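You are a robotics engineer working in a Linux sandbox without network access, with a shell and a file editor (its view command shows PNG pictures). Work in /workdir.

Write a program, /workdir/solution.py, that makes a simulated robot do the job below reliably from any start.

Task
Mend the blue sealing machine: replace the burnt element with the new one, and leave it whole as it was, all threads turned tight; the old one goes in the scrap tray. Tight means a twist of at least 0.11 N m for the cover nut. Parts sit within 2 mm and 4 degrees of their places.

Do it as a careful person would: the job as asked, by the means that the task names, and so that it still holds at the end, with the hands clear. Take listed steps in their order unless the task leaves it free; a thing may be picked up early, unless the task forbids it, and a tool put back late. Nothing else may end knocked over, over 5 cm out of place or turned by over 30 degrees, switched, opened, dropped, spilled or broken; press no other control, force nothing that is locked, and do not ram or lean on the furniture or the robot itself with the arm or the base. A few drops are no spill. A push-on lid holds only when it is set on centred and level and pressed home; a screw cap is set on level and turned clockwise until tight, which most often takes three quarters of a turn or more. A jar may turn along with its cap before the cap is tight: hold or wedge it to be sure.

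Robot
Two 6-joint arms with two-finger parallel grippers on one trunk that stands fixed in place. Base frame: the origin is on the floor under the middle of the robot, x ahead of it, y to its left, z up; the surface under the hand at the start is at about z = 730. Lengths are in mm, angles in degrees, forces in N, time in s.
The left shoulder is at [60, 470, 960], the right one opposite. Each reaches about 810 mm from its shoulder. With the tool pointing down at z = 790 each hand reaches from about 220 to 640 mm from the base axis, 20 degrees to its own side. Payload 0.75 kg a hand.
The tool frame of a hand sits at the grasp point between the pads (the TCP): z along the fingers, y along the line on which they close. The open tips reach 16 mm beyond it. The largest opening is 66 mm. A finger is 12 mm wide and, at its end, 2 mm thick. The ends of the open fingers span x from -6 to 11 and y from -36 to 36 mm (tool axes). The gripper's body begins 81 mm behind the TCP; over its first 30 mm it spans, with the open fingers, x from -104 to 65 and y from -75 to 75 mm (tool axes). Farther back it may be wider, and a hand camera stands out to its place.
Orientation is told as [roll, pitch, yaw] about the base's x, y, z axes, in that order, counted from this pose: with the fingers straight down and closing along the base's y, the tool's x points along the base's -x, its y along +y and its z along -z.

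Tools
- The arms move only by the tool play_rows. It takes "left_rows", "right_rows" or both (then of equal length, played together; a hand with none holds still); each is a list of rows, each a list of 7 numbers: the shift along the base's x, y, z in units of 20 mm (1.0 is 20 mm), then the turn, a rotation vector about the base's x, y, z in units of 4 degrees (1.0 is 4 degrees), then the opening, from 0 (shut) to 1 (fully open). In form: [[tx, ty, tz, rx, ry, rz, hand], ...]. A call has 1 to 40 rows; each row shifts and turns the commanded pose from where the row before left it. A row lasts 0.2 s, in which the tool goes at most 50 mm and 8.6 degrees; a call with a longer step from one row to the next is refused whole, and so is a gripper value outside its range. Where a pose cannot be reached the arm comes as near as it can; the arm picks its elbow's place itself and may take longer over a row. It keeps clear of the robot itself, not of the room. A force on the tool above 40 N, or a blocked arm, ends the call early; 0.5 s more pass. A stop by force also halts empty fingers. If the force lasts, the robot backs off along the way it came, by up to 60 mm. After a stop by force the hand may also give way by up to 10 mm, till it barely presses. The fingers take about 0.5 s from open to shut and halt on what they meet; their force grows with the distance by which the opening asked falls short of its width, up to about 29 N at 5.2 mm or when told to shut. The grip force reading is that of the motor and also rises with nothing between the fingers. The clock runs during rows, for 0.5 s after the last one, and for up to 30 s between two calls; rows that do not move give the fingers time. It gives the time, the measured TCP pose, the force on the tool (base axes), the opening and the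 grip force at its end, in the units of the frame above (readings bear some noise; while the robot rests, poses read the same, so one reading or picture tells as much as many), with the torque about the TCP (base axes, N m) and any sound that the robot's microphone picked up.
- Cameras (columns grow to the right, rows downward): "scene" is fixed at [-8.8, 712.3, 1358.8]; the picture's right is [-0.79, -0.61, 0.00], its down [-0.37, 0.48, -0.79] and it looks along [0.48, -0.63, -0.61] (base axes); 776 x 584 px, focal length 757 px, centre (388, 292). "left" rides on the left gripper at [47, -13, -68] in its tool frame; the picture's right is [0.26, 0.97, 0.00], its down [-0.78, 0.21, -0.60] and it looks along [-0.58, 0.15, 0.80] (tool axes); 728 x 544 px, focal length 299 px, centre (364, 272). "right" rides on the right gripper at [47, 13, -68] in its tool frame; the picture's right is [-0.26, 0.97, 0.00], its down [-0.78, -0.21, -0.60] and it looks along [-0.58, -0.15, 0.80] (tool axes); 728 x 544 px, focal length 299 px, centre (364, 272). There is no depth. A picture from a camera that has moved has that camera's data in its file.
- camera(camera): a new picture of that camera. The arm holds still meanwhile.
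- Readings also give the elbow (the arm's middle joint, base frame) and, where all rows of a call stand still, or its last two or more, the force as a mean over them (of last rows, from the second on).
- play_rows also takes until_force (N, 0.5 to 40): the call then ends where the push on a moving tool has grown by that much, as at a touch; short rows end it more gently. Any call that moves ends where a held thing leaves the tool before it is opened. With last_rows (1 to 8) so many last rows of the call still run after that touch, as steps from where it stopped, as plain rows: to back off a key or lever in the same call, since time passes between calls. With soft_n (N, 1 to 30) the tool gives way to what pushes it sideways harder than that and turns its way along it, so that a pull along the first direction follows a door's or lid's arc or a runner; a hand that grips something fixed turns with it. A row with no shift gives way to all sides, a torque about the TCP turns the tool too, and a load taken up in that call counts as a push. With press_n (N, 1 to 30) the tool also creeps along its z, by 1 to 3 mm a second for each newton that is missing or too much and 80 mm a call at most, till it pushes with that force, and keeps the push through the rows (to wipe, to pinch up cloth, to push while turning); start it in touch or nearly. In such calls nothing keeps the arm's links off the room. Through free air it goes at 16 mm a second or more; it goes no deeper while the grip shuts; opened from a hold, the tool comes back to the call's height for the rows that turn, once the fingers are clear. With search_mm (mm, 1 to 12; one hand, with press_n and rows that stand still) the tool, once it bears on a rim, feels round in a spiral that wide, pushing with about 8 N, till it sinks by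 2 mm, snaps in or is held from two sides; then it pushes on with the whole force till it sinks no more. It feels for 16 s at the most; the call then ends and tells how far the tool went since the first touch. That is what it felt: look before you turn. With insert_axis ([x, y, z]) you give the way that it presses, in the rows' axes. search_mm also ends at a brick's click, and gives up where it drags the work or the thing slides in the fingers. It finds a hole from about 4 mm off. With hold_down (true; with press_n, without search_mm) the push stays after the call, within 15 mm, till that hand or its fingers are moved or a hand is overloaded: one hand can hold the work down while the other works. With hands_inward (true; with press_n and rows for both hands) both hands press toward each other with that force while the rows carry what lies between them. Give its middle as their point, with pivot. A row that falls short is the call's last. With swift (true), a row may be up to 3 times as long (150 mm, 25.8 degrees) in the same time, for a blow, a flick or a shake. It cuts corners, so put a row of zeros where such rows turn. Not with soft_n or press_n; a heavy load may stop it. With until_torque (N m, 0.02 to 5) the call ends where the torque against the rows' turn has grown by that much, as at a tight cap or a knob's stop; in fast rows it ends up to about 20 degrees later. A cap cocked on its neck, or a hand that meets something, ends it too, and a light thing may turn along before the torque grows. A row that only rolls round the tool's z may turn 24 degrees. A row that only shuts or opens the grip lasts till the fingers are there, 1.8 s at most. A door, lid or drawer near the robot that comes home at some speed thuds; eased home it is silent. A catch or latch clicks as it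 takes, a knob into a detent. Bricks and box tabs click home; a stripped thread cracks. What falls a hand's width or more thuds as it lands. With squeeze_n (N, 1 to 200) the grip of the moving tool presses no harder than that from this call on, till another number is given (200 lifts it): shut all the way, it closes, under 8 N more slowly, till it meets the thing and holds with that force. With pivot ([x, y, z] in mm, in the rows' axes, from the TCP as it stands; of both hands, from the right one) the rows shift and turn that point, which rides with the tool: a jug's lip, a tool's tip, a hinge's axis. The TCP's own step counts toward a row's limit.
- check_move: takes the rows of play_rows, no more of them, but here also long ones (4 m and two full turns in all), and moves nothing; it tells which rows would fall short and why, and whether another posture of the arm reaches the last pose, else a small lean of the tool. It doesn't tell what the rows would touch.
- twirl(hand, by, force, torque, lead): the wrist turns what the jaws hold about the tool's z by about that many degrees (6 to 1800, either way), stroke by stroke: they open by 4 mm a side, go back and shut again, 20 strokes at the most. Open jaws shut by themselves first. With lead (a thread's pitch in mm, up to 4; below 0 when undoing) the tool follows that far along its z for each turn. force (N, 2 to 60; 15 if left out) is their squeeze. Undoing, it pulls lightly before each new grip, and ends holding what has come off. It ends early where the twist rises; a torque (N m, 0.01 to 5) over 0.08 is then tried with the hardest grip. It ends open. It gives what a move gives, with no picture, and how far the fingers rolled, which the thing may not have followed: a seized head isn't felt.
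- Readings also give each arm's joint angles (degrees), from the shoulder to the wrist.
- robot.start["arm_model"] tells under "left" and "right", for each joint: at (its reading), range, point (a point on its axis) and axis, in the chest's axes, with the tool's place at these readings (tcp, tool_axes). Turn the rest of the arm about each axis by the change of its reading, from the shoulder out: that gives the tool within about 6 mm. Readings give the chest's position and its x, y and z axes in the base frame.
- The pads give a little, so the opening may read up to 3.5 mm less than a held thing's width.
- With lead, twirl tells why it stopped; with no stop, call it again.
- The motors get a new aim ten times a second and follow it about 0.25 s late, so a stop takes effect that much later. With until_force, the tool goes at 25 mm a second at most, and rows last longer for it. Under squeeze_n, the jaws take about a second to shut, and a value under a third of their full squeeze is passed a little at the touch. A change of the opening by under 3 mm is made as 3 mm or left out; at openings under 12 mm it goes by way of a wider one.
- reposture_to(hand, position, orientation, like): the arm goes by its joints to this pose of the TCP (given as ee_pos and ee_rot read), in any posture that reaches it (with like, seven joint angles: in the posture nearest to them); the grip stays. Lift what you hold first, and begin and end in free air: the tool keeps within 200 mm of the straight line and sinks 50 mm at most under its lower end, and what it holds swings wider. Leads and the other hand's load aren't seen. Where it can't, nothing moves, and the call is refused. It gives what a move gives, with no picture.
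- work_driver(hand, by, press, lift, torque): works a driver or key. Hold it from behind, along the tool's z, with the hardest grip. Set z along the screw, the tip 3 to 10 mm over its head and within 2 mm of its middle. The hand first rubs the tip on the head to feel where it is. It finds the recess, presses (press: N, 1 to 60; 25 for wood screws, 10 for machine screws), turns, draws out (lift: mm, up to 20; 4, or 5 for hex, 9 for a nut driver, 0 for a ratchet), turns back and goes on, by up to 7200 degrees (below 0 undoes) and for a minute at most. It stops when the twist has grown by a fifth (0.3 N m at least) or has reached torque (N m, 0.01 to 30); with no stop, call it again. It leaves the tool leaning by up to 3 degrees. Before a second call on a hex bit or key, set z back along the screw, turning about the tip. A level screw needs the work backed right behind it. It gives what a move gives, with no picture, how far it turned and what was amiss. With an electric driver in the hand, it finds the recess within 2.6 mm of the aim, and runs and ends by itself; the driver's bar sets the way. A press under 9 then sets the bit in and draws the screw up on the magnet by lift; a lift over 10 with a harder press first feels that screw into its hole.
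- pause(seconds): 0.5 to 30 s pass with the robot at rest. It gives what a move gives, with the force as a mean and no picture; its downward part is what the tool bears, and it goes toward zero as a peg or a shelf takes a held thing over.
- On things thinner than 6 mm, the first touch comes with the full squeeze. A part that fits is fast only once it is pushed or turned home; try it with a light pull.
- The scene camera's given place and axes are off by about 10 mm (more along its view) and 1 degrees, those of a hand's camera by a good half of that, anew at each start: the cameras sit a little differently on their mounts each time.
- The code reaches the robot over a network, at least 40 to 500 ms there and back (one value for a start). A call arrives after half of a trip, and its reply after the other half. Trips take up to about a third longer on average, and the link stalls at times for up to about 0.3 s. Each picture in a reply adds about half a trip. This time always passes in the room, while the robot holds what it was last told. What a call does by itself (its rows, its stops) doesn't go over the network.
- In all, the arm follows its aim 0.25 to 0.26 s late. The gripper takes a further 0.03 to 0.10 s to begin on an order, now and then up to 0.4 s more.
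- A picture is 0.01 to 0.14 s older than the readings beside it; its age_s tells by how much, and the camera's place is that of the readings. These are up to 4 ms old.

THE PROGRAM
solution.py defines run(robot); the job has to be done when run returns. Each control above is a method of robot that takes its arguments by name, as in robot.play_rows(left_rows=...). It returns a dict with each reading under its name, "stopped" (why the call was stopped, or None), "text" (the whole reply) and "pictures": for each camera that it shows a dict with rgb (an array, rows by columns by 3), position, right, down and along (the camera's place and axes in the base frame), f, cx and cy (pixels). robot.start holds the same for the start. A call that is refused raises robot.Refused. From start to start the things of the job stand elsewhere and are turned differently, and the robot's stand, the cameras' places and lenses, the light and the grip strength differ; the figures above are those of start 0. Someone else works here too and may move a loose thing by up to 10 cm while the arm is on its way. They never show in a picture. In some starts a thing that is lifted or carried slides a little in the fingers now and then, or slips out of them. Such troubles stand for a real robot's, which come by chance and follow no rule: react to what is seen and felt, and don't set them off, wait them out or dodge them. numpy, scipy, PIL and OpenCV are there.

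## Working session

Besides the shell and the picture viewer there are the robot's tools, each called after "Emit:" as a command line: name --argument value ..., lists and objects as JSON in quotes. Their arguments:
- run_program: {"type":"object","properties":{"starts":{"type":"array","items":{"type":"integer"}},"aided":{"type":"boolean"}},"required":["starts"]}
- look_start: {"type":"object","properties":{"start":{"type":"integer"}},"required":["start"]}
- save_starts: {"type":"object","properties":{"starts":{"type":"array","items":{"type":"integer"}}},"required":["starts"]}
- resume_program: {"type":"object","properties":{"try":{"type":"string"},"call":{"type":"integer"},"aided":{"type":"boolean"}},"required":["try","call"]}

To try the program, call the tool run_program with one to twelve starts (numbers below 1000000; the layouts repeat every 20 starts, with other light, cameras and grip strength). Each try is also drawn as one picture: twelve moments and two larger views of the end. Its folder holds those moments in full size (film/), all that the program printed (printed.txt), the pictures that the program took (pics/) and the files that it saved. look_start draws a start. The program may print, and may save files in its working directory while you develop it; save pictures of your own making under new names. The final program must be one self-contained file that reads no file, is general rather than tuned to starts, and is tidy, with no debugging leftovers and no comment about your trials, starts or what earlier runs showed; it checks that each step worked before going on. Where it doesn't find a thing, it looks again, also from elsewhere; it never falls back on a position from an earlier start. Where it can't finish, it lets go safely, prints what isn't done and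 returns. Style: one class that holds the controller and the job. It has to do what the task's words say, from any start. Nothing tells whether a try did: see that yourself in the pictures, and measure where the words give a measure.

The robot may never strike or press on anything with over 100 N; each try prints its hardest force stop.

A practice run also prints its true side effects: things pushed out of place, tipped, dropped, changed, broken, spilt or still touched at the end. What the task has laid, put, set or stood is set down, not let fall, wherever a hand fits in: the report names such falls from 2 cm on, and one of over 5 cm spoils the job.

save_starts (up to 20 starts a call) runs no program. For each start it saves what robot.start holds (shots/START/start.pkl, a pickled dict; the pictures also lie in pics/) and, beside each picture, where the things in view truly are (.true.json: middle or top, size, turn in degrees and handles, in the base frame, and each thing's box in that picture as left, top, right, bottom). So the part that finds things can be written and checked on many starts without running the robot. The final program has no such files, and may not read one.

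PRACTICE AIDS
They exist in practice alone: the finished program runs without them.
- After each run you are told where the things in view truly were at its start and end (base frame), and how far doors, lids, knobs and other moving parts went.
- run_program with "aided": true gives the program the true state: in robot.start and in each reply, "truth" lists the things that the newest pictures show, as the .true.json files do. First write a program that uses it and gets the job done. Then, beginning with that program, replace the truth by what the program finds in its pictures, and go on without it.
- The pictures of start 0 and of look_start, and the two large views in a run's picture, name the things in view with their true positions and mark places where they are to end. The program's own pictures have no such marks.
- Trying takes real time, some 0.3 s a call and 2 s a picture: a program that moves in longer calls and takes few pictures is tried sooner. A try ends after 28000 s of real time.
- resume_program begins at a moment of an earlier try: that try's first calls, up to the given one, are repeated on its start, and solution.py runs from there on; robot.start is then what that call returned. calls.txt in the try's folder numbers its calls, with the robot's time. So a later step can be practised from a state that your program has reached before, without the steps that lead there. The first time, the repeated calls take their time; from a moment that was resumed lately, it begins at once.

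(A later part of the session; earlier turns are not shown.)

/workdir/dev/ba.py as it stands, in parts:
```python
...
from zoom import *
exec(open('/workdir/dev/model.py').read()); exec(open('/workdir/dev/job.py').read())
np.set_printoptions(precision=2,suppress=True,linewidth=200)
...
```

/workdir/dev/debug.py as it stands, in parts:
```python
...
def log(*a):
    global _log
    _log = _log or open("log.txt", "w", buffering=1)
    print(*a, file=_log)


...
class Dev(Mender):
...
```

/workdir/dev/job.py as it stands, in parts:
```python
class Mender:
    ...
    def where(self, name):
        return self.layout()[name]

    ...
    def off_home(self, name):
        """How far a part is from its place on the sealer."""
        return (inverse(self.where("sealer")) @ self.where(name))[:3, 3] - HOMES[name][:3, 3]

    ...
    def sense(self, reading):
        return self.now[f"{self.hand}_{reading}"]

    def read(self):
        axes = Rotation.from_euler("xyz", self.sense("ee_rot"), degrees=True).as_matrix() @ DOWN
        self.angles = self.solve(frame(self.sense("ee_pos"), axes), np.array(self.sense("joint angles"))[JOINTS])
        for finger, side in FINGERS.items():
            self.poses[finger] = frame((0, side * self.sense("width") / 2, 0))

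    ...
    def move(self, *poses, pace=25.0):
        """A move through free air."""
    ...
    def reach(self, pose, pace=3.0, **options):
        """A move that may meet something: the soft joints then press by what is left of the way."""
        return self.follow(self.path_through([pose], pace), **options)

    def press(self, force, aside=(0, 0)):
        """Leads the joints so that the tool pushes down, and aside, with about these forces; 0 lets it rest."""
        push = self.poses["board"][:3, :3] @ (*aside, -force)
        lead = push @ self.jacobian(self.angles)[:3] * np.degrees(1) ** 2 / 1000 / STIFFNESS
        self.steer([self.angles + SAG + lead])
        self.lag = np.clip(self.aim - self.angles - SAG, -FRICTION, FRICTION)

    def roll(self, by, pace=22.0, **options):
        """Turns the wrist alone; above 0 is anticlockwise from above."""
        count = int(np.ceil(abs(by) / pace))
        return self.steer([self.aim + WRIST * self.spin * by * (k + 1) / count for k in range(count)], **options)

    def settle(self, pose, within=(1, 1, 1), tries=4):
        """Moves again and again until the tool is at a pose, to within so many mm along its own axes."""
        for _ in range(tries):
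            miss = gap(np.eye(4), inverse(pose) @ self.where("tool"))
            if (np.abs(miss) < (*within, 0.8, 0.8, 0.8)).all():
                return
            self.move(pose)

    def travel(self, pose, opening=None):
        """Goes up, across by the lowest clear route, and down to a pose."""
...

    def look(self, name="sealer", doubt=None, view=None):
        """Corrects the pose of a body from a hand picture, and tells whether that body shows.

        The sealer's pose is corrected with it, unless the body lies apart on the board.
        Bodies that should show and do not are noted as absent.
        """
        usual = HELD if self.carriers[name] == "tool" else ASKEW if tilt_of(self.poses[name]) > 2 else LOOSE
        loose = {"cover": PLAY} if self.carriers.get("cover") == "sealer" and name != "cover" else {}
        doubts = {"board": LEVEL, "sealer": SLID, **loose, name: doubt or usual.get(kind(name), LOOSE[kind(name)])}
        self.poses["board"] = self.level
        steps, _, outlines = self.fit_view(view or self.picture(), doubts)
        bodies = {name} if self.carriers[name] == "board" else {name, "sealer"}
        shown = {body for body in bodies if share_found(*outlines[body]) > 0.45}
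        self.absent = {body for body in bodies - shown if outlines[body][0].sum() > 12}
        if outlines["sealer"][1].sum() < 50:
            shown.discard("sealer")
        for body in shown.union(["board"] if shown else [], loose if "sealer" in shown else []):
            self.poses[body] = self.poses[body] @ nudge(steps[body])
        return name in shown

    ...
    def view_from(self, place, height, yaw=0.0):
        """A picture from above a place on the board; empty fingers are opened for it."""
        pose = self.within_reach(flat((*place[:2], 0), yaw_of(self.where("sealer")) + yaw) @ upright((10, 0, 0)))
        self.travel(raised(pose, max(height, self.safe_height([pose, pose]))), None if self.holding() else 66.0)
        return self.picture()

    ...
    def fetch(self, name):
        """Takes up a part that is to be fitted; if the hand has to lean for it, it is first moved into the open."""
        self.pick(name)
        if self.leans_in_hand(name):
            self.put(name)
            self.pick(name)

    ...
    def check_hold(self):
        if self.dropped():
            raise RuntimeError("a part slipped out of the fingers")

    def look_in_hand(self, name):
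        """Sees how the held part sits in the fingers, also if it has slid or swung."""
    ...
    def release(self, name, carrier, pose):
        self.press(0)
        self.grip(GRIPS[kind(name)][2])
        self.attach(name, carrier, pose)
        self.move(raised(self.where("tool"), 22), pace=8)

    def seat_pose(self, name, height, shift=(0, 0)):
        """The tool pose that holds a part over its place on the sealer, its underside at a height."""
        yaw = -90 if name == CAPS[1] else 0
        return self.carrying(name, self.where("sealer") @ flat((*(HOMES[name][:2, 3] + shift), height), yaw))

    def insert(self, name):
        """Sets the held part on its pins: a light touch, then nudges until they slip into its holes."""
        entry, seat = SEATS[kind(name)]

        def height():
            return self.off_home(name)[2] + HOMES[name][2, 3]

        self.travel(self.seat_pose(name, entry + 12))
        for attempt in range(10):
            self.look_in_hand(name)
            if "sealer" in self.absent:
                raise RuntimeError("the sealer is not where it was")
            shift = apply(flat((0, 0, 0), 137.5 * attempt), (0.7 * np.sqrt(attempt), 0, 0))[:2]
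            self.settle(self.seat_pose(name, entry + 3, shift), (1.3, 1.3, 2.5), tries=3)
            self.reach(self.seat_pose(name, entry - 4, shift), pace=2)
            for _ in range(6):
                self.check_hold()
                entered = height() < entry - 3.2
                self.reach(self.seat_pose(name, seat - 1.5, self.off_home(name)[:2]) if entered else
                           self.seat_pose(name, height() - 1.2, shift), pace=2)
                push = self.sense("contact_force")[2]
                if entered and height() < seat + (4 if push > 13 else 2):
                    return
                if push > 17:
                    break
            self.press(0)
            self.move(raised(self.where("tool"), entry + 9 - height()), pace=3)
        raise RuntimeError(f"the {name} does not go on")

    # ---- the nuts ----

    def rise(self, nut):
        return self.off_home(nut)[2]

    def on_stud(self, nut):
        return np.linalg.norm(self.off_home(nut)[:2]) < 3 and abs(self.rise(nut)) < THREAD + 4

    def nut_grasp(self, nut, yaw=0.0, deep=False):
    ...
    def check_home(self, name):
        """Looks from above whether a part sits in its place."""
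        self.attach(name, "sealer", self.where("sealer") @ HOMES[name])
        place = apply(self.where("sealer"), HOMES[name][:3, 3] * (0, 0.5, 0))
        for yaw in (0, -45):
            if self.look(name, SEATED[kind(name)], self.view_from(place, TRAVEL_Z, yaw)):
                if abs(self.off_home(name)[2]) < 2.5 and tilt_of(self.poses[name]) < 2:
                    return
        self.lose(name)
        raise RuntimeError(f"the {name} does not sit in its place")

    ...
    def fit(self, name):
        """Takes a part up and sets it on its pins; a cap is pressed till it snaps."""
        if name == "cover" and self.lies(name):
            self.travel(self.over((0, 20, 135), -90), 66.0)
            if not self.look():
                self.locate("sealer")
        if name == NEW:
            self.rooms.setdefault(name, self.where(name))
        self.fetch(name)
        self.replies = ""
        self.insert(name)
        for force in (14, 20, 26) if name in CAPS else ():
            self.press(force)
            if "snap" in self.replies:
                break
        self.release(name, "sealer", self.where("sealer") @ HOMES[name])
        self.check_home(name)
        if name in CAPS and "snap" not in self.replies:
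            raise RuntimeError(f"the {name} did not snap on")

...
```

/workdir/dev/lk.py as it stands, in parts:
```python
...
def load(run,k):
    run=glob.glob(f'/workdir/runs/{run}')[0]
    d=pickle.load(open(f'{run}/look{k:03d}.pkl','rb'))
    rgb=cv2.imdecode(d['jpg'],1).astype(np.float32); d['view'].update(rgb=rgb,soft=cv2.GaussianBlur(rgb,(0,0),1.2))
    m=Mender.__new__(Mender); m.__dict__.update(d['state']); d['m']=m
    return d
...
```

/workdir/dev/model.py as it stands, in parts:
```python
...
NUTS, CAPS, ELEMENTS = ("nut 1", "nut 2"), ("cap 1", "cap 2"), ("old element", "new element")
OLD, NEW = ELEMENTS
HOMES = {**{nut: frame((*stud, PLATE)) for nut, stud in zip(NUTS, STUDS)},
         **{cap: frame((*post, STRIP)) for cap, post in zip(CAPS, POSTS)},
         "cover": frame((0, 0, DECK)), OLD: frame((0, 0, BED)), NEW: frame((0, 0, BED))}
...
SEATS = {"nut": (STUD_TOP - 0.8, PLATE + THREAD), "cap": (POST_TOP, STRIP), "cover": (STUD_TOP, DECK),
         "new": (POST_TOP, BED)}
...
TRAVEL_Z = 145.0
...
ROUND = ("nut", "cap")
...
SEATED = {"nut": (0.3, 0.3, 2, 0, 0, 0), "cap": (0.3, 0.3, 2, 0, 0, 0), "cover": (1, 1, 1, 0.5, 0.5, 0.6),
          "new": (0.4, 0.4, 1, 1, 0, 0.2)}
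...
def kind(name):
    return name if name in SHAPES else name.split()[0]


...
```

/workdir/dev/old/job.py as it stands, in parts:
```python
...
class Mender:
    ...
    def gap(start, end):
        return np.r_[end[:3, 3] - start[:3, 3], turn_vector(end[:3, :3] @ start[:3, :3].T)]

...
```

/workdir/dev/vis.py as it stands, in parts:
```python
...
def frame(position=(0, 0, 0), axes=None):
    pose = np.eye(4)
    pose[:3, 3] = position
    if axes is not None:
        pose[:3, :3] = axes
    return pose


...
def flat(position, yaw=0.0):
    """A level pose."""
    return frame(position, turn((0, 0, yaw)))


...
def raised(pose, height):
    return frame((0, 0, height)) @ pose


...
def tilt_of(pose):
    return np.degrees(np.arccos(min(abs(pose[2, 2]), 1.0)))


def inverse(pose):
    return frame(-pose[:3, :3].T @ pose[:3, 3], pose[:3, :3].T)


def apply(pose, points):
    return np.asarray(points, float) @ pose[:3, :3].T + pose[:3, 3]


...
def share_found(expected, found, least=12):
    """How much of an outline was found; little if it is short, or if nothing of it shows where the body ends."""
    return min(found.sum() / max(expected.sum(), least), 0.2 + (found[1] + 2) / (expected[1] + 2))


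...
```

```bash
cd /workdir; cat dev/m7.py; echo ------; cat dev/m8.py; echo -----; cat dev/build.sh dev/final.sh dev/m0.py dev/mfinal.py
```

```text
def resumed(robot):
    import glob
    for f in glob.glob("/workdir/runs/*/*.pkl"):
        if "/look" in f or not any(w in f for w in WANT):
            continue
        d = _pickle.load(open(f, "rb"))
        now = d["state"]["now"]
        if abs(now["t"] - robot.start["t"]) < 3 and np.linalg.norm(np.subtract(now[d["state"]["hand"] + "_ee_pos"], robot.start[d["state"]["hand"] + "_ee_pos"])) < 2:
            print("resumed", f)
            return Dev(robot, f[len("/workdir/runs/"):-4])
    raise SystemExit("no checkpoint")


WANT = ["046_start66/park_nut2.", "046_start110/park_nut2."]


def run(robot):
    d = resumed(robot)
    d.pick(NEW)
    d.put(NEW)
    d.robot.camera(camera="scene")
    print("put", d.truths())
    for z in (60, 145):
        print(d.attempt(d.pick, NEW), tilt_of(d.poses[NEW]))
        d.look_in_hand(NEW)
        print(d.poses[NEW][:3, 3], tilt_of(d.poses[NEW]))
        d.move(raised(d.where("tool"), z - d.where("tool")[2, 3]))
        d.grip(40)
        d.lose(NEW)
        d.poses[NEW][2, 3] = 0
        d.robot.pause(seconds=1.5)
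        _Image.fromarray(d.robot.camera(camera="scene")["pictures"]["scene"]["rgb"]).save(f"drop{z}.png")
        print("drop", z, d.truths())
        if d.attempt(d.recover):
            return
    print(d.attempt(d.fetch, NEW))
    d.robot.camera(camera="scene")
    print("held", d.truths())
    d.put(NEW)
------


def run(robot):
    d = Dev(robot)
    d.calibrate(None)

    def show(tag):
        d.move(raised(d.where("tool"), 22), pace=8)
        d.picture()
        sealer = d.truth("blue")
        print(tag, [t[3] - sealer[0][3] for t in d.truth("cover nut")] if sealer else d.truth("cover nut"))

    for nut in NUTS:
        d.go_to_nut(nut)
        d.wrench(nut, 70, 6)
        show(nut + " loosened")
        d.grip(27.0)
        n = 1
        while not d.wrench(nut, -80, 3, until_torque=TIGHT) and n < 5:
            n += 1
        show(f"  stop after {n}")
        for k in range(3):
            d.wrench(nut, -24, 1)
            show("  slip")
-----
#!/bin/bash
# build.sh main.py : solution.py = library + debug wrapper + main
cd /workdir; cat dev/vis.py dev/model.py dev/job.py dev/debug.py $1 > solution.py; python3 -m py_compile solution.py
#!/bin/bash
cd /workdir; cat dev/vis.py dev/model.py dev/job.py dev/mfinal.py > solution.py; python3 -m py_compile solution.py


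def run(robot):
    Dev(robot).run()


def run(robot):
    Mender(robot).run()
```

```bash
cd /workdir; mkdir -p dev/old/c11a; cp dev/*.py dev/old/c11a/; python3 - <<'EOF'
p='/workdir/dev/job.py'; s=open(p).read()
old=s[s.index("    def insert(self, name):"):s.index("    # ---- the nuts ----")]
new='''    def height(self, name):
        return self.off_home(name)[2] + HOMES[name][2, 3]

    def lower(self, name, shift):
        """A light touch on the pins, then nudges; tells whether they slipped into the held part's holes."""
        entry, seat = SEATS[kind(name)]
        self.settle(self.seat_pose(name, entry + 3, shift), (1.3, 1.3, 2.5), tries=3)
        self.reach(self.seat_pose(name, entry - 4, shift), pace=2)
        for _ in range(6):
            self.check_hold()
            entered = self.height(name) < entry - 3.2
            self.reach(self.seat_pose(name, seat - 1.5, self.off_home(name)[:2]) if entered else
                       self.seat_pose(name, self.height(name) - 1.2, shift), pace=2)
            push = self.sense("contact_force")[2]
            if entered and self.height(name) < seat + (4 if push > 13 else 2):
                return True
            if push > 17:
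                break
        return False

    def level_out(self, name):
        """Tells whether the held element lies level; an end that rides on its post is swung to and fro over it."""
        for swing in (2.5, -2.5, 4, -4):
            self.look_in_hand(name)
            if tilt_of(self.where(name)) < 2:
                return True
            self.press(8)
            self.roll(swing, pace=0.5)
            self.roll(-swing, pace=1)
        return False

    def insert(self, name):
        """Sets the held part on its pins, trying further and further round them."""
        entry = SEATS[kind(name)][0]
        self.travel(self.seat_pose(name, entry + 12))
        for attempt in range(10):
            self.look_in_hand(name)
            if "sealer" in self.absent:
                raise RuntimeError("the sealer is not where it was")
            shift = apply(flat((0, 0, 0), 137.5 * attempt), (0.7 * np.sqrt(attempt), 0, 0))[:2]
            if self.lower(name, shift) and (name != NEW or self.level_out(name)):
                return
            self.press(0)
            self.move(raised(self.where("tool"), entry + 9 - self.height(name)), pace=3)
        raise RuntimeError(f"the {name} does not go on")

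'''
s=s.replace(old,new)
open(p,'w').write(s)
EOF
cat > dev/m9.py <<'EOF'

def resumed(robot):
    import glob
    for f in glob.glob("/workdir/runs/*/*.pkl"):
        if "/look" in f or not any(w in f for w in WANT):
            continue
        d = _pickle.load(open(f, "rb"))
        now = d["state"]["now"]
        if abs(now["t"] - robot.start["t"]) < 3 and np.linalg.norm(np.subtract(now[d["state"]["hand"] + "_ee_pos"], robot.start[d["state"]["hand"] + "_ee_pos"])) < 2:
            print("resumed", f)
            return Dev(robot, f[len("/workdir/runs/"):-4])
    raise SystemExit("no checkpoint")


WANT = ["056_start203/scrap_oldelement.", "056_start204/scrap_oldelement."]


def run(robot):
    d = resumed(robot)
    print(d.attempt(d.fit, NEW))
EOF
bash dev/build.sh dev/m9.py
```

```text
(no output)
```

Emit:
resume_program --try "056_start203" --call 361

```text
start 203: the program ran to its end; ended at 692 s after 26 calls; force stops 0; side effects: none; picture: runs/057_start203/film.png
truly, at the start (base frame, mm): new element middle [265.0, 300.0, 756.0], turned -90.0 degrees; non-stick cover middle [380.0, 190.0, 803.0], turned -90.0 degrees; terminal cap middle [380.0, 278.0, 815.0], turned -90.0 degrees; terminal cap middle [380.0, 102.0, 815.0], turned -90.0 degrees; cover nut middle [352.0, 232.0, 807.0], turned -90.0 degrees; cover nut middle [408.0, 148.0, 807.0], turned -90.0 degrees; burnt element middle [380.0, 190.0, 805.0], turned -90.0 degrees; scrap tray top [260.0, 20.0, 744.0], turned -90.0 degrees; blue sealing machine middle [376.0, 190.0, 794.0], turned -90.0 degrees; sealer repair work board middle [305.0, 170.0, 742.0], turned -90.0 degrees; sealer repair leaflet middle [643.0, 234.0, 863.0], turned -84.0 degrees; scrap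 tray middle [260.0, 20.0, 751.0], turned -90.0 degrees
truly, at the end (base frame, mm): new element middle [380.0, 190.0, 805.0], turned -90.0 degrees; non-stick cover middle [370.0, 431.0, 746.0], turned -90.0 degrees; terminal cap middle [304.0, 284.0, 748.0], turned -90.0 degrees; terminal cap middle [306.0, 326.0, 748.0], turned 0.0 degrees; cover nut middle [305.0, 238.0, 748.0], turned 153.0 degrees; cover nut middle [304.0, 185.0, 748.0], turned 133.0 degrees; burnt element middle [262.0, 17.0, 746.0], turned -90.0 degrees; blue sealing machine middle [375.0, 191.0, 794.0], turned -90.0 degrees; sealer repair work board middle [305.0, 170.0, 742.0], turned -90.0 degrees; sealer repair leaflet middle [643.0, 234.0, 863.0], turned -84.0 degrees; sealing machine arm middle [380.0, -62.0, 843.0], turned to 178.0 degrees (shut 0.0, open 178.0); scrap tray middle [260.0, 20.0, 751.0], turned -90.0 degrees
truly, parts that move: sealing machine arm turns from 0 (shut) to 178 (open) degrees: 178 at the start, 178 to 178 on the way, 178 at the end; kitchen scale tare button slides from 0 (shut) to 2 (open) mm: -0 at the start, -0 to -0 on the way, -0 at the end
resumed /workdir/runs/056_start203/scrap_oldelement.pkl
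None
```

```bash
cd /workdir; tail -n 22 runs/057_start203/log.txt | cut -c1-210
```

```text
      . [368] t=659.4 p=[-116.08  158.58   25.69] yaw=-90.0 tilt=[-0.43  0.45] F=[-1.7, 1.6, 3.5] M=[0.03, 0.12, -0.04] w=25.9 g=0.0 lag=[ 0.42  0.45  0.56 -0.06 -0.53  0.26]
      . [369] t=660.6 p=[-113.13  156.27   28.2 ] yaw=-90.0 tilt=[ 0.57 -0.16] F=[4.7, -2.8, -5.1] M=[0.06, 0.1, 0.06] w=25.9 g=0.1 lag=[ 0.31 -0.22  0.5   0.48  0.05 -0.74]
      . [370] t=661.8 p=[-115.57  157.57   26.67] yaw=-90.4 tilt=[-0.23  0.13] F=[-4.6, 1.9, 3.0] M=[-0.07, -0.1, 0.04] w=25.9 g=0.1 lag=[-0.02  0.7  -0.06  0.42 -0.04 -0.19]
look 87 [371] board:0.82/198[-0.48  0.12 -0.03] sealer:0.00/0[0. 0. 0.] new element:0.82/198[ 0.04  0.28 -0.33  0.  ]
      . [372] t=663.4 p=[-115.99  157.05   26.21] yaw=-90.6 tilt=[-0.53  0.05] F=[-5.0, 1.5, 2.7] M=[0.0, -0.1, 0.04] w=12.8 g=32.8 lag=[-0.05  0.62  0.11 -0.01 -0.38  0.38]
      . [373] t=666.2 p=[-114.46  156.25   43.34] yaw=-90.7 tilt=[-0.28 -0.04] F=[-1.1, -2.0, -6.5] M=[-0.02, -0.09, 0.03] w=12.8 g=32.7 lag=[ 0.04 -0.29  0.04  0.17 -0.24  0.41]
      . [374] t=670.8 p=[-1.   47.35 96.63] yaw=-90.0 tilt=[-0.78 -0.14] F=[1.1, -0.5, 3.7] M=[0.07, 0.06, -0.11] w=12.8 g=33.0 lag=[0.25 0.54 0.31 0.07 0.06 0.28]
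look 88 [375] board:0.97/124[-0.51  0.15  0.16] sealer:0.97/124[0.08 0.23 0.02] new element:0.73/134[-0.88 -0.59  0.11  2.61  0.01 -0.59]
      . [376] t=672.5 p=[-2.01 48.88 85.63] yaw=-89.7 tilt=[-1.06 -2.4 ] F=[0.6, -2.3, 3.3] M=[0.08, 0.03, 0.16] w=12.8 g=33.2 lag=[-0.16  0.54  0.39  0.22 -0.26 -0.16]
      . [377] t=673.6 p=[-1.52 48.89 86.12] yaw=-89.8 tilt=[-0.96 -2.3 ] F=[-0.9, -1.1, -5.0] M=[0.03, -0.11, -0.05] w=12.8 g=32.6 lag=[-0.3  -0.75 -0.21 -0.1  -0.43  0.63]
      . [378] t=674.8 p=[-0.02 49.12 87.19] yaw=-89.7 tilt=[-0.66 -2.3 ] F=[-0.8, -1.4, -4.9] M=[0.1, 0.06, -0.26] w=12.8 g=32.0 lag=[-0.37 -0.95 -0.16  0.09 -0.45  0.74]
      . [379] t=676.8 p=[-0.44 47.93 81.89] yaw=-89.3 tilt=[-0.54 -2.78] F=[-1.4, -0.3, 2.8] M=[0.09, 0.14, -0.24] w=12.8 g=33.2 lag=[-0.46  0.59  0.37  0.15 -0.24  0.59]
      . [380] t=679.4 p=[ 0.62 48.08 74.97] yaw=-89.3 tilt=[-0.22 -2.76] F=[-2.9, 0.9, 13.1] M=[0.14, 0.32, -0.16] w=12.9 g=32.9 lag=[ 0.    1.06  0.47 -0.08 -0.43  0.55]
look 89 [381] board:0.64/104[-0.48  0.12  0.02] sealer:0.64/104[ 0.32 -0.45  0.02] new element:0.93/112[-0.08  0.09 -0.46 -0.18  0.04 -0.32]
      . [382] t=680.9 p=[ 0.29 48.35 75.29] yaw=-89.4 tilt=[-0.57 -2.73] F=[-2.7, 0.3, -0.7] M=[0.03, 0.0, 0.08] w=12.9 g=32.7 lag=[ 0.03 -0.03  0.13 -0.16 -0.27  0.24]
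      . [383] t=682.3 p=[ 1.3  48.39 75.56] yaw=-89.6 tilt=[-0.28 -2.73] F=[-1.0, 0.1, 0.0] M=[0.01, 0.09, 0.01] w=25.9 g=0.0 lag=[ 0.03  0.01  0.13  0.06 -0.07  0.29]
      . [384] t=684.1 p=[ 3.08 47.55 97.31] yaw=-89.6 tilt=[ 0.09 -2.77] F=[0.7, 0.6, -5.1] M=[-0.06, -0.09, -0.06] w=25.9 g=0.0 lag=[ 0.03 -0.8  -0.16 -0.03  0.26  0.31]
      . [385] t=685.8 p=[  5.02  48.04 143.93] yaw=-89.6 tilt=[ 0.32 -2.56] F=[0.7, -0.1, -4.2] M=[-0.1, -0.06, -0.07] w=25.9 g=0.1 lag=[ 0.16 -1.07 -0.17  0.11  0.43  0.27]
      . [386] t=691.8 p=[ 11.27   2.1  146.22] yaw=0.1 tilt=[-0.07  0.97] F=[-5.1, 6.2, 0.2] M=[-0.09, -0.03, -0.05] w=65.9 g=0.0 lag=[ 0.22  0.21  0.28  0.51 -0.77  0.03]
look 90 [387] board:0.97/557[-0.27  0.04  0.15] sealer:0.97/557[-0.52  0.23 -0.05] new element:0.99/278[ 0.36 -0.48  0.46 -0.2  -0.06]
   truth 
== checkpoint fit_newelement 387 691.8
```

Emit:
resume_program --try "056_start204" --call 355

```text
start 204: the program ran to its end; ended at 705 s after 27 calls; force stops 0; side effects: none; picture: runs/058_start204/film.png
truly, at the start (base frame, mm): new element middle [265.0, 250.0, 756.0], turned -90.0 degrees; non-stick cover middle [380.0, 140.0, 803.0], turned -90.0 degrees; terminal cap middle [380.0, 228.0, 815.0], turned -90.0 degrees; terminal cap middle [380.0, 52.0, 815.0], turned -90.0 degrees; cover nut middle [352.0, 182.0, 807.0], turned -90.0 degrees; cover nut middle [408.0, 98.0, 807.0], turned -90.0 degrees; burnt element middle [380.0, 140.0, 805.0], turned -90.0 degrees; scrap tray top [260.0, -30.0, 744.0], turned -90.0 degrees; sealing machine arm middle [380.0, -113.0, 843.0], turned to 178.0 degrees (shut 0.0, open 178.0); scrap tray middle [260.0, -30.0, 751.0], turned -90.0 degrees; blue sealing machine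 middle [376.0, 140.0, 794.0], turned -90.0 degrees; sealer repair work board middle [305.0, 120.0, 742.0], turned -90.0 degrees; sealer repair leaflet middle [615.0, 116.0, 863.0], turned -92.0 degrees
truly, at the end (base frame, mm): new element middle [380.0, 140.0, 805.0], turned -90.0 degrees; non-stick cover middle [368.0, 378.0, 746.0], turned -90.0 degrees; terminal cap middle [303.0, 275.0, 748.0], turned -90.0 degrees; terminal cap middle [301.0, 123.0, 748.0], turned 0.0 degrees; cover nut middle [307.0, 173.0, 748.0], turned 148.0 degrees; cover nut middle [306.0, 226.0, 748.0], turned 106.0 degrees; blue sealing machine middle [375.0, 140.0, 794.0], turned -90.0 degrees; sealer repair work board middle [305.0, 120.0, 742.0], turned -90.0 degrees; sealer repair leaflet middle [615.0, 116.0, 863.0], turned -92.0 degrees; scrap tray middle [260.0, -30.0, 751.0], turned -90.0 degrees; sealing machine arm middle [380.0, -112.0, 843.0], turned to 178.0 degrees (shut 0.0, open 178.0)
truly, parts that move: sealing machine arm turns from 0 (shut) to 178 (open) degrees: 178 at the start, 178 to 178 on the way, 178 at the end; kitchen scale tare button slides from 0 (shut) to 2 (open) mm: -0 at the start, -0 to -0 on the way, -0 at the end
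resumed /workdir/runs/056_start204/scrap_oldelement.pkl
None
```

```bash
cd /workdir; python3 - <<'EOF'
p='/workdir/dev/job.py'; s=open(p).read()
s=s.replace('''    def look(self, name="sealer", doubt=None, view=None):
        """Corrects the pose of a body from a hand picture, and tells whether that body shows.
''','''    def look(self, name="sealer", doubt=None, view=None, least=0.45):
        """Corrects the pose of a body from a hand picture, and tells whether so much of its outline shows.
''')
s=s.replace('''        shown = {body for body in bodies if share_found(*outlines[body]) > 0.45}''','''        shown = {body for body in bodies if share_found(*outlines[body]) > (least if body == name else 0.45)}''')
s=s.replace('''        for yaw in (0, -45):
            if self.look(name, SEATED[kind(name)], self.view_from(place, TRAVEL_Z, yaw)):''','''        for yaw in (0, -45):
            view = self.view_from(place, TRAVEL_Z, yaw)
            if self.look(name, SEATED[kind(name)], view, 0.45 if kind(name) in ROUND else 0.75):''')
s=s.replace('''        if name in CAPS and "snap" not in self.replies:''','''        if name in CAPS and self.replies.rfind("snap") <= self.replies.rfind("pop"):''')
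open(p,'w').write(s)
p='/workdir/dev/m9.py'; s=open(p).read()
s=s[:s.index("def run(robot)")]+'''def run(robot):
    d = resumed(robot)
    d.rooms.setdefault(NEW, d.where(NEW))
    d.fetch(NEW)
    plain = d.seat_pose
    def biased(bias):
        def seat_pose(name, height, shift=(0, 0)):
            pivot = d.where("sealer") @ frame((0, 88, 0))
            return pivot @ flat((0, 0, 0), bias) @ inverse(pivot) @ plain(name, height, shift)
        return seat_pose
    for bias in (0.9, -0.9, 1.5, -1.5):
        d.seat_pose = biased(bias)
        c, before = d.robot.calls, d.where("sealer")
        log("== bias", bias)
        d.insert(NEW)
        print(bias, "calls", d.robot.calls - c, "height", d.height(NEW), tilt_of(d.where(NEW)), gap(before, d.where("sealer")))
        d.press(0)
        d.move(raised(d.where("tool"), 24), pace=3)
    d.seat_pose = biased(1.2)
    d.look_in_hand(NEW)
    print("lower", d.lower(NEW, (0, 0)))
    del d.seat_pose
    d.release(NEW, "sealer", d.where("sealer") @ HOMES[NEW])
    print("check", d.attempt(d.check_home, NEW))
    if NEW not in d.carriers:
        print(d.attempt(d.recover))
        print(d.attempt(d.fit, NEW))
'''
s=s.replace("d.seat_pose = biased","Dev.seat_pose = staticmethod(biased").replace("biased(bias)\n        c,","biased(bias))\n        c,").replace("biased(1.2)\n","biased(1.2))\n").replace("del d.seat_pose","del Dev.seat_pose")
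open(p,'w').write(s)
EOF
grep -n "heard" runs/056_start200/log.txt | head; bash dev/build.sh dev/m9.py; tail -32 dev/m9.py
```

```text
311:   [276] heard: pop
342:   [304] heard: pop
431:   [387] heard: snap
461:   [414] heard: snap


WANT = ["056_start203/scrap_oldelement.", "056_start204/scrap_oldelement."]


def run(robot):
    d = resumed(robot)
    d.rooms.setdefault(NEW, d.where(NEW))
    d.fetch(NEW)
    plain = d.seat_pose
    def biased(bias):
        def seat_pose(name, height, shift=(0, 0)):
            pivot = d.where("sealer") @ frame((0, 88, 0))
            return pivot @ flat((0, 0, 0), bias) @ inverse(pivot) @ plain(name, height, shift)
        return seat_pose
    for bias in (0.9, -0.9, 1.5, -1.5):
        Dev.seat_pose = staticmethod(biased(bias))
        c, before = d.robot.calls, d.where("sealer")
        log("== bias", bias)
        d.insert(NEW)
        print(bias, "calls", d.robot.calls - c, "height", d.height(NEW), tilt_of(d.where(NEW)), gap(before, d.where("sealer")))
        d.press(0)
        d.move(raised(d.where("tool"), 24), pace=3)
    Dev.seat_pose = staticmethod(biased(1.2))
    d.look_in_hand(NEW)
    print("lower", d.lower(NEW, (0, 0)))
    del Dev.seat_pose
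    d.release(NEW, "sealer", d.where("sealer") @ HOMES[NEW])
    print("check", d.attempt(d.check_home, NEW))
    if NEW not in d.carriers:
        print(d.attempt(d.recover))
        print(d.attempt(d.fit, NEW))
```

Emit:
resume_program --try "056_start204" --call 355

```text
start 204: the program ran to its end; ended at 815 s after 95 calls; force stops 0; side effects: none; picture: runs/059_start204/film.png
truly, at the start (base frame, mm): new element middle [265.0, 250.0, 756.0], turned -90.0 degrees; non-stick cover middle [380.0, 140.0, 803.0], turned -90.0 degrees; terminal cap middle [380.0, 228.0, 815.0], turned -90.0 degrees; terminal cap middle [380.0, 52.0, 815.0], turned -90.0 degrees; cover nut middle [352.0, 182.0, 807.0], turned -90.0 degrees; cover nut middle [408.0, 98.0, 807.0], turned -90.0 degrees; burnt element middle [380.0, 140.0, 805.0], turned -90.0 degrees; scrap tray top [260.0, -30.0, 744.0], turned -90.0 degrees; sealing machine arm middle [380.0, -113.0, 843.0], turned to 178.0 degrees (shut 0.0, open 178.0); scrap tray middle [260.0, -30.0, 751.0], turned -90.0 degrees; blue sealing machine middle [376.0, 140.0, 794.0], turned -90.0 degrees; sealer repair work board middle [305.0, 120.0, 742.0], turned -90.0 degrees; sealer repair leaflet middle [615.0, 116.0, 863.0], turned -92.0 degrees
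truly, at the end (base frame, mm): new element middle [381.0, 141.0, 805.0], turned -90.0 degrees; non-stick cover middle [368.0, 378.0, 746.0], turned -90.0 degrees; terminal cap middle [303.0, 275.0, 748.0], turned -90.0 degrees; terminal cap middle [301.0, 123.0, 748.0], turned 0.0 degrees; cover nut middle [307.0, 173.0, 748.0], turned 148.0 degrees; cover nut middle [306.0, 226.0, 748.0], turned 106.0 degrees; blue sealing machine middle [376.0, 140.0, 794.0], turned -90.0 degrees; sealer repair work board middle [305.0, 120.0, 742.0], turned -90.0 degrees; sealer repair leaflet middle [615.0, 116.0, 863.0], turned -92.0 degrees; scrap tray middle [260.0, -30.0, 751.0], turned -90.0 degrees; sealing machine arm middle [380.0, -112.0, 843.0], turned to 178.0 degrees (shut 0.0, open 178.0)
truly, parts that move: sealing machine arm turns from 0 (shut) to 178 (open) degrees: 178 at the start, 178 to 178 on the way, 178 at the end
resumed /workdir/runs/056_start204/scrap_oldelement.pkl
0.9 calls 9 height 66.57944898926111 1.8801787190455648 [ 0.69  0.57 -0.    0.    0.    0.03]
-0.9 calls 6 height 65.2092728932624 0.8766936204981186 [-0.17  0.11 -0.    0.    0.   -0.01]
1.5 calls 6 height 64.68740350449147 0.6167292605066591 [-0.12 -0.09 -0.    0.    0.   -0.07]
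-1.5 calls 8 height 64.78574894835948 0.8938688869901291 [-0.05 -0.41 -0.    0.    0.    0.03]
lower True
mishap t=761 call 417 check_home new element the new element does not sit in its place
check the new element does not sit in its place
None
None
```

```bash
cd /workdir; awk '/== bias/{f=1} f{print}' runs/059_start204/log.txt | sed -E 's/ M=\[.*//' | cut -c1-200
```

```text
== bias 0.9
      . [369] t=684.2 p=[-3.22 48.7  98.49] yaw=-89.1 tilt=[-0.05  0.11] F=[0.0, -0.9, 2.0]
look 87 [370] board:0.98/158[-0.18  0.1   0.18] sealer:0.98/158[ 0.18  1.08 -0.02] new element:0.91/140[ 0.18 -0.96  1.09  0.81 -0.    0.15]
      . [371] t=685.8 p=[-3.66 47.98 87.78] yaw=-89.1 tilt=[ 0.1 -0.9] F=[0.9, -1.8, 3.5]
      . [372] t=687.0 p=[-1.44 51.42 87.87] yaw=-89.7 tilt=[-0.1 -0.8] F=[-0.1, -0.6, -4.3]
      . [373] t=688.2 p=[ 0.14 49.53 90.  ] yaw=-89.7 tilt=[ 0.11 -0.99] F=[-1.1, 0.8, -4.3]
      . [374] t=690.2 p=[ 0.86 47.71 84.09] yaw=-88.9 tilt=[ 0.43 -1.18] F=[-1.1, 2.1, 4.9]
      . [375] t=692.7 p=[ 1.29 47.4  78.36] yaw=-89.2 tilt=[ 0.42 -1.17] F=[-5.8, 3.1, 11.6]
      . [376] t=694.5 p=[ 1.59 47.   78.16] yaw=-89.2 tilt=[ 0.32 -1.18] F=[-13.5, 8.6, 19.5]
look 88 [377] board:0.55/146[-0.52  0.15  0.05] sealer:0.55/146[ 0.51 -0.51  0.05] new element:0.98/120[ 0.72 -0.05  0.83 -1.77  0.02  0.6 ]
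      . [378] t=696.0 p=[ 1.1  47.49 78.64] yaw=-89.3 tilt=[ 0.09 -1.24] F=[-2.6, 0.9, 3.5]
      . [379] t=699.4 p=[ 0.74 47.86 99.13] yaw=-89.3 tilt=[-0.12 -1.06] F=[1.1, -0.9, -6.4]
== bias -0.9
      . [380] t=700.6 p=[  0.07  48.81 100.91] yaw=-91.8 tilt=[0.63 0.67] F=[-4.1, 4.1, -0.6]
look 89 [381] board:0.96/162[-0.04  0.01  0.27] sealer:0.96/162[-0.38  0.25 -0.01] new element:0.80/142[ 0.08 -0.03  0.03 -0.38  0.01 -0.04]
      . [382] t=702.2 p=[-0.49 47.9  91.9 ] yaw=-91.4 tilt=[0.64 0.81] F=[1.0, -1.1, 2.7]
      . [383] t=704.4 p=[-1.86 47.18 85.15] yaw=-91.4 tilt=[0.44 0.91] F=[1.2, -1.0, 3.0]
      . [384] t=707.0 p=[-1.23 47.27 78.22] yaw=-91.9 tilt=[0.74 1.11] F=[0.5, 1.5, 10.5]
look 90 [385] board:0.54/134[-0.17  0.06  0.05] sealer:0.54/134[ 0.21 -0.14 -0.  ] new element:0.97/126[ 0.26 -0.1   0.66 -0.94 -0.    0.23]
      . [386] t=708.5 p=[-1.24 47.58 78.61] yaw=-91.8 tilt=[0.52 1.16] F=[-4.2, 3.0, 0.1]
      . [387] t=712.0 p=[ -2.09  48.22 100.62] yaw=-91.9 tilt=[0.42 1.25] F=[-0.7, -0.1, -5.4]
== bias 1.5
      . [388] t=713.2 p=[  0.68  48.22 100.38] yaw=-89.5 tilt=[0.49 2.15] F=[-5.8, 7.3, 0.5]
look 91 [389] board:0.96/165[-0.33  0.15  0.13] sealer:0.96/165[-0.55  0.22 -0.03] new element:0.82/143[-0.04  0.02  0.17 -0.39 -0.01 -0.09]
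      . [390] t=714.7 p=[ 1.48 47.62 92.33] yaw=-89.4 tilt=[0.56 2.37] F=[-0.5, 2.2, 2.1]
      . [391] t=716.9 p=[ 0.4  47.39 85.78] yaw=-89.3 tilt=[0.25 2.45] F=[0.1, 0.2, 2.5]
      . [392] t=719.6 p=[ 1.23 46.67 78.35] yaw=-89.4 tilt=[0.26 2.35] F=[-5.7, 3.5, 9.7]
look 92 [393] board:0.51/148[-0.19  0.1  -0.03] sealer:0.51/148[ 0.43 -0.31 -0.04] new element:1.00/118[ 0.   -0.11  0.49 -0.64 -0.01 -0.03]
      . [394] t=721.0 p=[ 0.88 46.92 78.24] yaw=-89.3 tilt=[-0.    2.39] F=[1.0, -2.5, 1.2]
      . [395] t=724.5 p=[  0.76  47.89 100.53] yaw=-89.6 tilt=[-0.1   2.59] F=[-1.2, -0.1, -5.9]
== bias -1.5
      . [396] t=725.7 p=[  1.53  47.76 102.25] yaw=-92.5 tilt=[0.76 3.01] F=[7.0, -6.3, -3.4]
look 93 [397] board:0.94/195[-0.21  0.02  0.12] sealer:0.94/195[-0.16  0.28  0.01] new element:0.93/143[-0.07  0.01  0.42 -0.36 -0.02 -0.05]
      . [398] t=727.2 p=[-3.74 47.79 92.77] yaw=-92.1 tilt=[0.38 3.38] F=[-0.9, 0.9, 2.6]
      . [399] t=728.5 p=[-3.54 48.09 89.84] yaw=-92.4 tilt=[0.29 3.58] F=[-5.5, 4.3, 1.1]
      . [400] t=729.7 p=[-2.44 47.2  90.96] yaw=-92.7 tilt=[0.42 3.39] F=[-1.2, -1.2, -4.4]
      . [401] t=731.7 p=[-1.81 47.   85.23] yaw=-92.3 tilt=[0.29 3.28] F=[0.6, -0.1, 2.7]
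      . [402] t=734.4 p=[-1.29 46.78 78.32] yaw=-92.2 tilt=[0.98 3.19] F=[3.8, -2.1, 8.8]
look 94 [403] board:0.60/130[-0.02  0.08  0.07] sealer:0.60/130[ 0.11 -0.69  0.02] new element:0.97/125[-0.02 -0.05  0.46 -0.58 -0.02 -0.04]
      . [404] t=735.8 p=[-1.82 47.74 78.38] yaw=-92.2 tilt=[0.73 3.23] F=[-3.1, 2.5, -1.3]
      . [405] t=739.2 p=[ -3.28  47.49 101.28] yaw=-92.6 tilt=[0.46 3.23] F=[-0.6, -1.8, -4.8]
look 95 [406] board:0.98/142[0.11 0.07 0.22] sealer:0.98/142[-0.06  0.42  0.04] new element:0.94/143[-0.14 -0.03  0.61 -0.19 -0.03 -0.03]
      . [407] t=740.8 p=[ 0.27 47.86 91.97] yaw=-89.6 tilt=[0.36 4.32] F=[-6.3, 4.9, 0.8]
      . [408] t=743.0 p=[ 0.6  46.55 84.95] yaw=-89.3 tilt=[0.24 4.11] F=[-0.4, -0.7, 2.4]
      . [409] t=745.6 p=[ 1.04 46.24 77.71] yaw=-89.6 tilt=[0.17 4.11] F=[-3.6, -0.1, 13.6]
      . [410] t=746.8 p=[ 0.64 46.34 77.9 ] yaw=-89.6 tilt=[0.06 4.21] F=[-2.1, 2.3, -0.8]
      . [411] t=748.1 p=[ 0.74 46.24 78.  ] yaw=-89.6 tilt=[0.06 4.21] F=[-2.8, 0.9, -0.7]
      . [412] t=749.9 p=[ 1.03 46.6  98.29] yaw=-89.9 tilt=[-0.02  4.3 ] F=[-1.2, 0.9, -4.8]
      . [413] t=751.5 p=[  1.16  46.73 146.4 ] yaw=-89.8 tilt=[-0.02  4.3 ] F=[-0.7, -0.7, -4.9]
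      . [414] t=757.2 p=[ 10.73   0.58 144.52] yaw=0.1 tilt=[-0.33  0.08] F=[-4.4, 4.8, -0.2]
look 96 [415] board:0.71/574[-0.15 -0.05  0.09] sealer:0.71/574[ 0.09 -0.03  0.12] new element:0.46/277[ 1.37  0.07  1.23 -0.88  0.  ]
      . [416] t=760.9 p=[  8.19  -7.89 145.97] yaw=-45.3 tilt=[0.52 0.25] F=[-6.4, 8.4, 0.1]
look 97 [417] board:0.77/480[0.01 0.11 0.18] sealer:0.77/480[ 0.15  0.54 -0.11] new element:0.54/222[ 1.1   0.12  2.14 -1.78  0.13]
== MISHAP check_home ('new element',) RuntimeError('the new element does not sit in its place') check_home <- wrapped
   truth 
== checkpoint mishap1 417 760.9
      . [418] t=762.4 p=[  7.83  -8.2  145.94] yaw=-45.2 tilt=[0.61 0.09] F=[-3.9, 2.7, -0.7]
      . [419] t=763.6 p=[  8.03  -8.2  146.05] yaw=-45.2 tilt=[0.61 0.09] F=[-2.5, 2.7, -1.0]
      . [420] t=767.0 p=[ 11.47  -1.61 182.43] yaw=0.1 tilt=[0.01 0.26] F=[5.9, -4.6, -2.1]
spot 98 [421] new element in board of 2 0.81 [ 1.66 -1.95 68.98] yaw 1.7 tilt 0.0
spot 99 [421] new element in board of 2 0.81 [ 1.66 -1.95 69.01] yaw 1.7 tilt 0.0
spot 100 [421] new element in board of 4 0.86 [ 1.47  0.42 69.4 ] yaw 0.9 tilt 3.4
look 101 [421] board:0.89/580[-0.26  0.01  0.22] sealer:0.92/305[-0.16  0.2   0.05] new element:0.85/275[-0.06 -0.13  0.26  0.08 -0.01]
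      . [422] t=771.1 p=[ 12.68  -1.48 192.55] yaw=0.2 tilt=[ 0.08 -0.04] F=[1.8, -3.7, -2.7]
look 102 [423] board:0.87/559[-0.1  -0.    0.14] sealer:0.90/295[0.32 0.33 0.12] new element:0.84/264[ 0.54  0.05  0.04 -0.01  0.04]
      . [424] t=778.2 p=[  2.55  48.29 110.39] yaw=-89.3 tilt=[-0.6  -4.51] F=[1.0, -1.7, 3.3]
look 103 [425] board:0.93/433[-0.4   0.    0.08] sealer:0.78/189[-0.2  -0.23 -0.  ] new element:0.97/244[-0.38 -0.46 -0.18 -0.41 -0.19]
      . [426] t=779.8 p=[ 3.6  51.86 93.71] yaw=-89.0 tilt=[ 0.11 -3.68] F=[1.2, 0.1, 2.9]
      . [427] t=781.0 p=[-1.62 47.41 93.2 ] yaw=-88.9 tilt=[-0.17 -3.9 ] F=[4.7, -3.3, -2.7]
      . [428] t=782.2 p=[-0.33 48.41 93.6 ] yaw=-89.7 tilt=[ 0.06 -3.58] F=[-0.9, -0.3, -4.5]
look 104 [429] board:0.94/416[-0.32  0.06  0.14] sealer:0.62/172[-0.29 -0.63 -0.02] new element:0.98/244[-0.14 -0.1  -0.13 -0.1  -0.04]
      . [430] t=783.8 p=[-0.66 47.19 80.42] yaw=-89.3 tilt=[ 0.27 -4.13] F=[0.9, -0.5, 2.5]
      . [431] t=785.1 p=[-1.45 50.28 77.16] yaw=-89.5 tilt=[-0.29 -3.36] F=[-6.2, 2.8, 1.6]
      . [432] t=786.3 p=[ 0.74 47.5  79.31] yaw=-89.0 tilt=[ 0.08 -3.94] F=[-0.2, 0.8, -3.4]
look 105 [433] board:0.91/400[-0.57  0.12  0.11] sealer:0.75/155[-0.47 -1.06 -0.03] new element:0.95/245[-0.23 -0.02 -0.15 -0.11 -0.06]
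      . [434] t=788.1 p=[ 1.38 46.79 80.21] yaw=-88.9 tilt=[ 0.07 -4.2 ] F=[0.0, -1.1, 0.2]
      . [435] t=790.9 p=[ 0.83 47.03 94.18] yaw=-88.8 tilt=[-0.02 -4.21] F=[-0.9, 1.1, -5.8]
      . [436] t=792.4 p=[  2.04  47.26 101.39] yaw=-90.1 tilt=[ 0.09 -0.01] F=[-5.3, 5.8, 0.7]
look 106 [437] board:0.97/202[-0.48  0.1   0.23] sealer:0.97/202[-0.56 -0.41 -0.06] new element:0.88/140[ 0.36 -0.52  0.64 -0.1   0.01  0.25]
      . [438] t=793.9 p=[ 0.09 45.19 92.37] yaw=-90.4 tilt=[-0.08 -0.1 ] F=[1.1, -1.3, 2.5]
      . [439] t=795.1 p=[-1.68 46.28 89.85] yaw=-90.5 tilt=[-0.27 -0.3 ] F=[6.5, -6.8, -3.3]
      . [440] t=796.4 p=[-0.29 48.48 91.05] yaw=-90.6 tilt=[-0.09  0.21] F=[-0.4, 0.3, -4.9]
      . [441] t=798.4 p=[-0.66 47.37 86.54] yaw=-89.8 tilt=[-0.08 -0.2 ] F=[-0.6, 0.3, 4.0]
      . [442] t=799.6 p=[ 0.35 47.48 84.54] yaw=-90.4 tilt=[ 0.02 -0.19] F=[-3.8, 2.0, 1.7]
      . [443] t=802.1 p=[ 0.59 47.45 76.61] yaw=-90.2 tilt=[ 0.32 -0.18] F=[-1.4, 0.0, 7.4]
look 107 [444] board:0.52/141[-0.18  0.13 -0.  ] sealer:0.52/141[ 0.53 -0.18  0.03] new element:0.99/124[-0.08 -0.01  0.12  0.11  0.   -0.05]
      . [445] t=803.6 p=[ 0.29 47.67 76.28] yaw=-90.2 tilt=[-0.01 -0.22] F=[4.9, -3.2, 0.6]
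      . [446] t=805.9 p=[ 0.09 47.87 76.38] yaw=-90.2 tilt=[-0.02 -0.12] F=[-2.0, 2.0, -0.1]
      . [447] t=807.7 p=[-0.04 48.14 98.38] yaw=-90.2 tilt=[-0.12 -0.03] F=[0.8, 0.7, -4.6]
      . [448] t=809.3 p=[ -0.54  48.41 145.48] yaw=-90.3 tilt=[-0.23  0.07] F=[0.4, 0.7, -5.3]
      . [449] t=815.2 p=[  8.97   0.77 144.37] yaw=-0.2 tilt=[-0.07  0.34] F=[-6.0, 7.0, -0.1]
look 108 [450] board:0.96/468[ 0.17 -0.04  0.07] sealer:0.96/468[-0.21  0.1   0.08] new element:0.99/272[ 0.55  0.19 -0.08  0.34  0.1 ]
   truth 
== checkpoint fit_newelement 450 815.2
```

```bash
cd /workdir; python3 - <<'EOF'
p='/workdir/dev/job.py'; s=open(p).read()
old=s[s.index("    def level_out(self, name):"):s.index("    def insert(self, name):")]
new='''    def swing_in(self):
        """Swings the held element to and fro under a push, so that an end that rides on its post drops over it."""
        self.press(8)
        for swing in (3, -6, 3):
            self.roll(swing, pace=0.5)

'''
s=s.replace(old,'')
s=s.replace("if self.lower(name, shift) and (name != NEW or self.level_out(name)):","if self.lower(name, shift):")
s=s.replace("    # ---- the nuts ----",new+"    # ---- the nuts ----")
s=s.replace('''        self.insert(name)
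        for force in (14, 20, 26)''','''        self.insert(name)
        if name == NEW:
            self.swing_in()
        for force in (14, 20, 26)''')
open(p,'w').write(s)
p='/workdir/dev/m9.py'; s=open(p).read()
s=s[:s.index("def run(robot)")]+'''def run(robot):
    d = resumed(robot)
    plain = d.seat_pose
    def biased(bias):
        def seat_pose(name, height, shift=(0, 0)):
            pivot = d.where("sealer") @ frame((0, 88, 0))
            return pivot @ flat((0, 0, 0), bias) @ inverse(pivot) @ plain(name, height, shift)
        return seat_pose
    for bias in (1.0, -1.0, 0, 1.6, -1.6, 0):
        Dev.seat_pose = staticmethod(biased(bias))
        c, before = d.robot.calls, d.where("sealer")
        log("== bias", bias)
        r = d.attempt(d.fit, NEW)
        print(bias, r, "calls", d.robot.calls - c, gap(before, d.where("sealer")))
        if r:
            d.attempt(d.recover)
'''
open(p,'w').write(s)
EOF
bash dev/build.sh dev/m9.py
```

```text
(no output)
```

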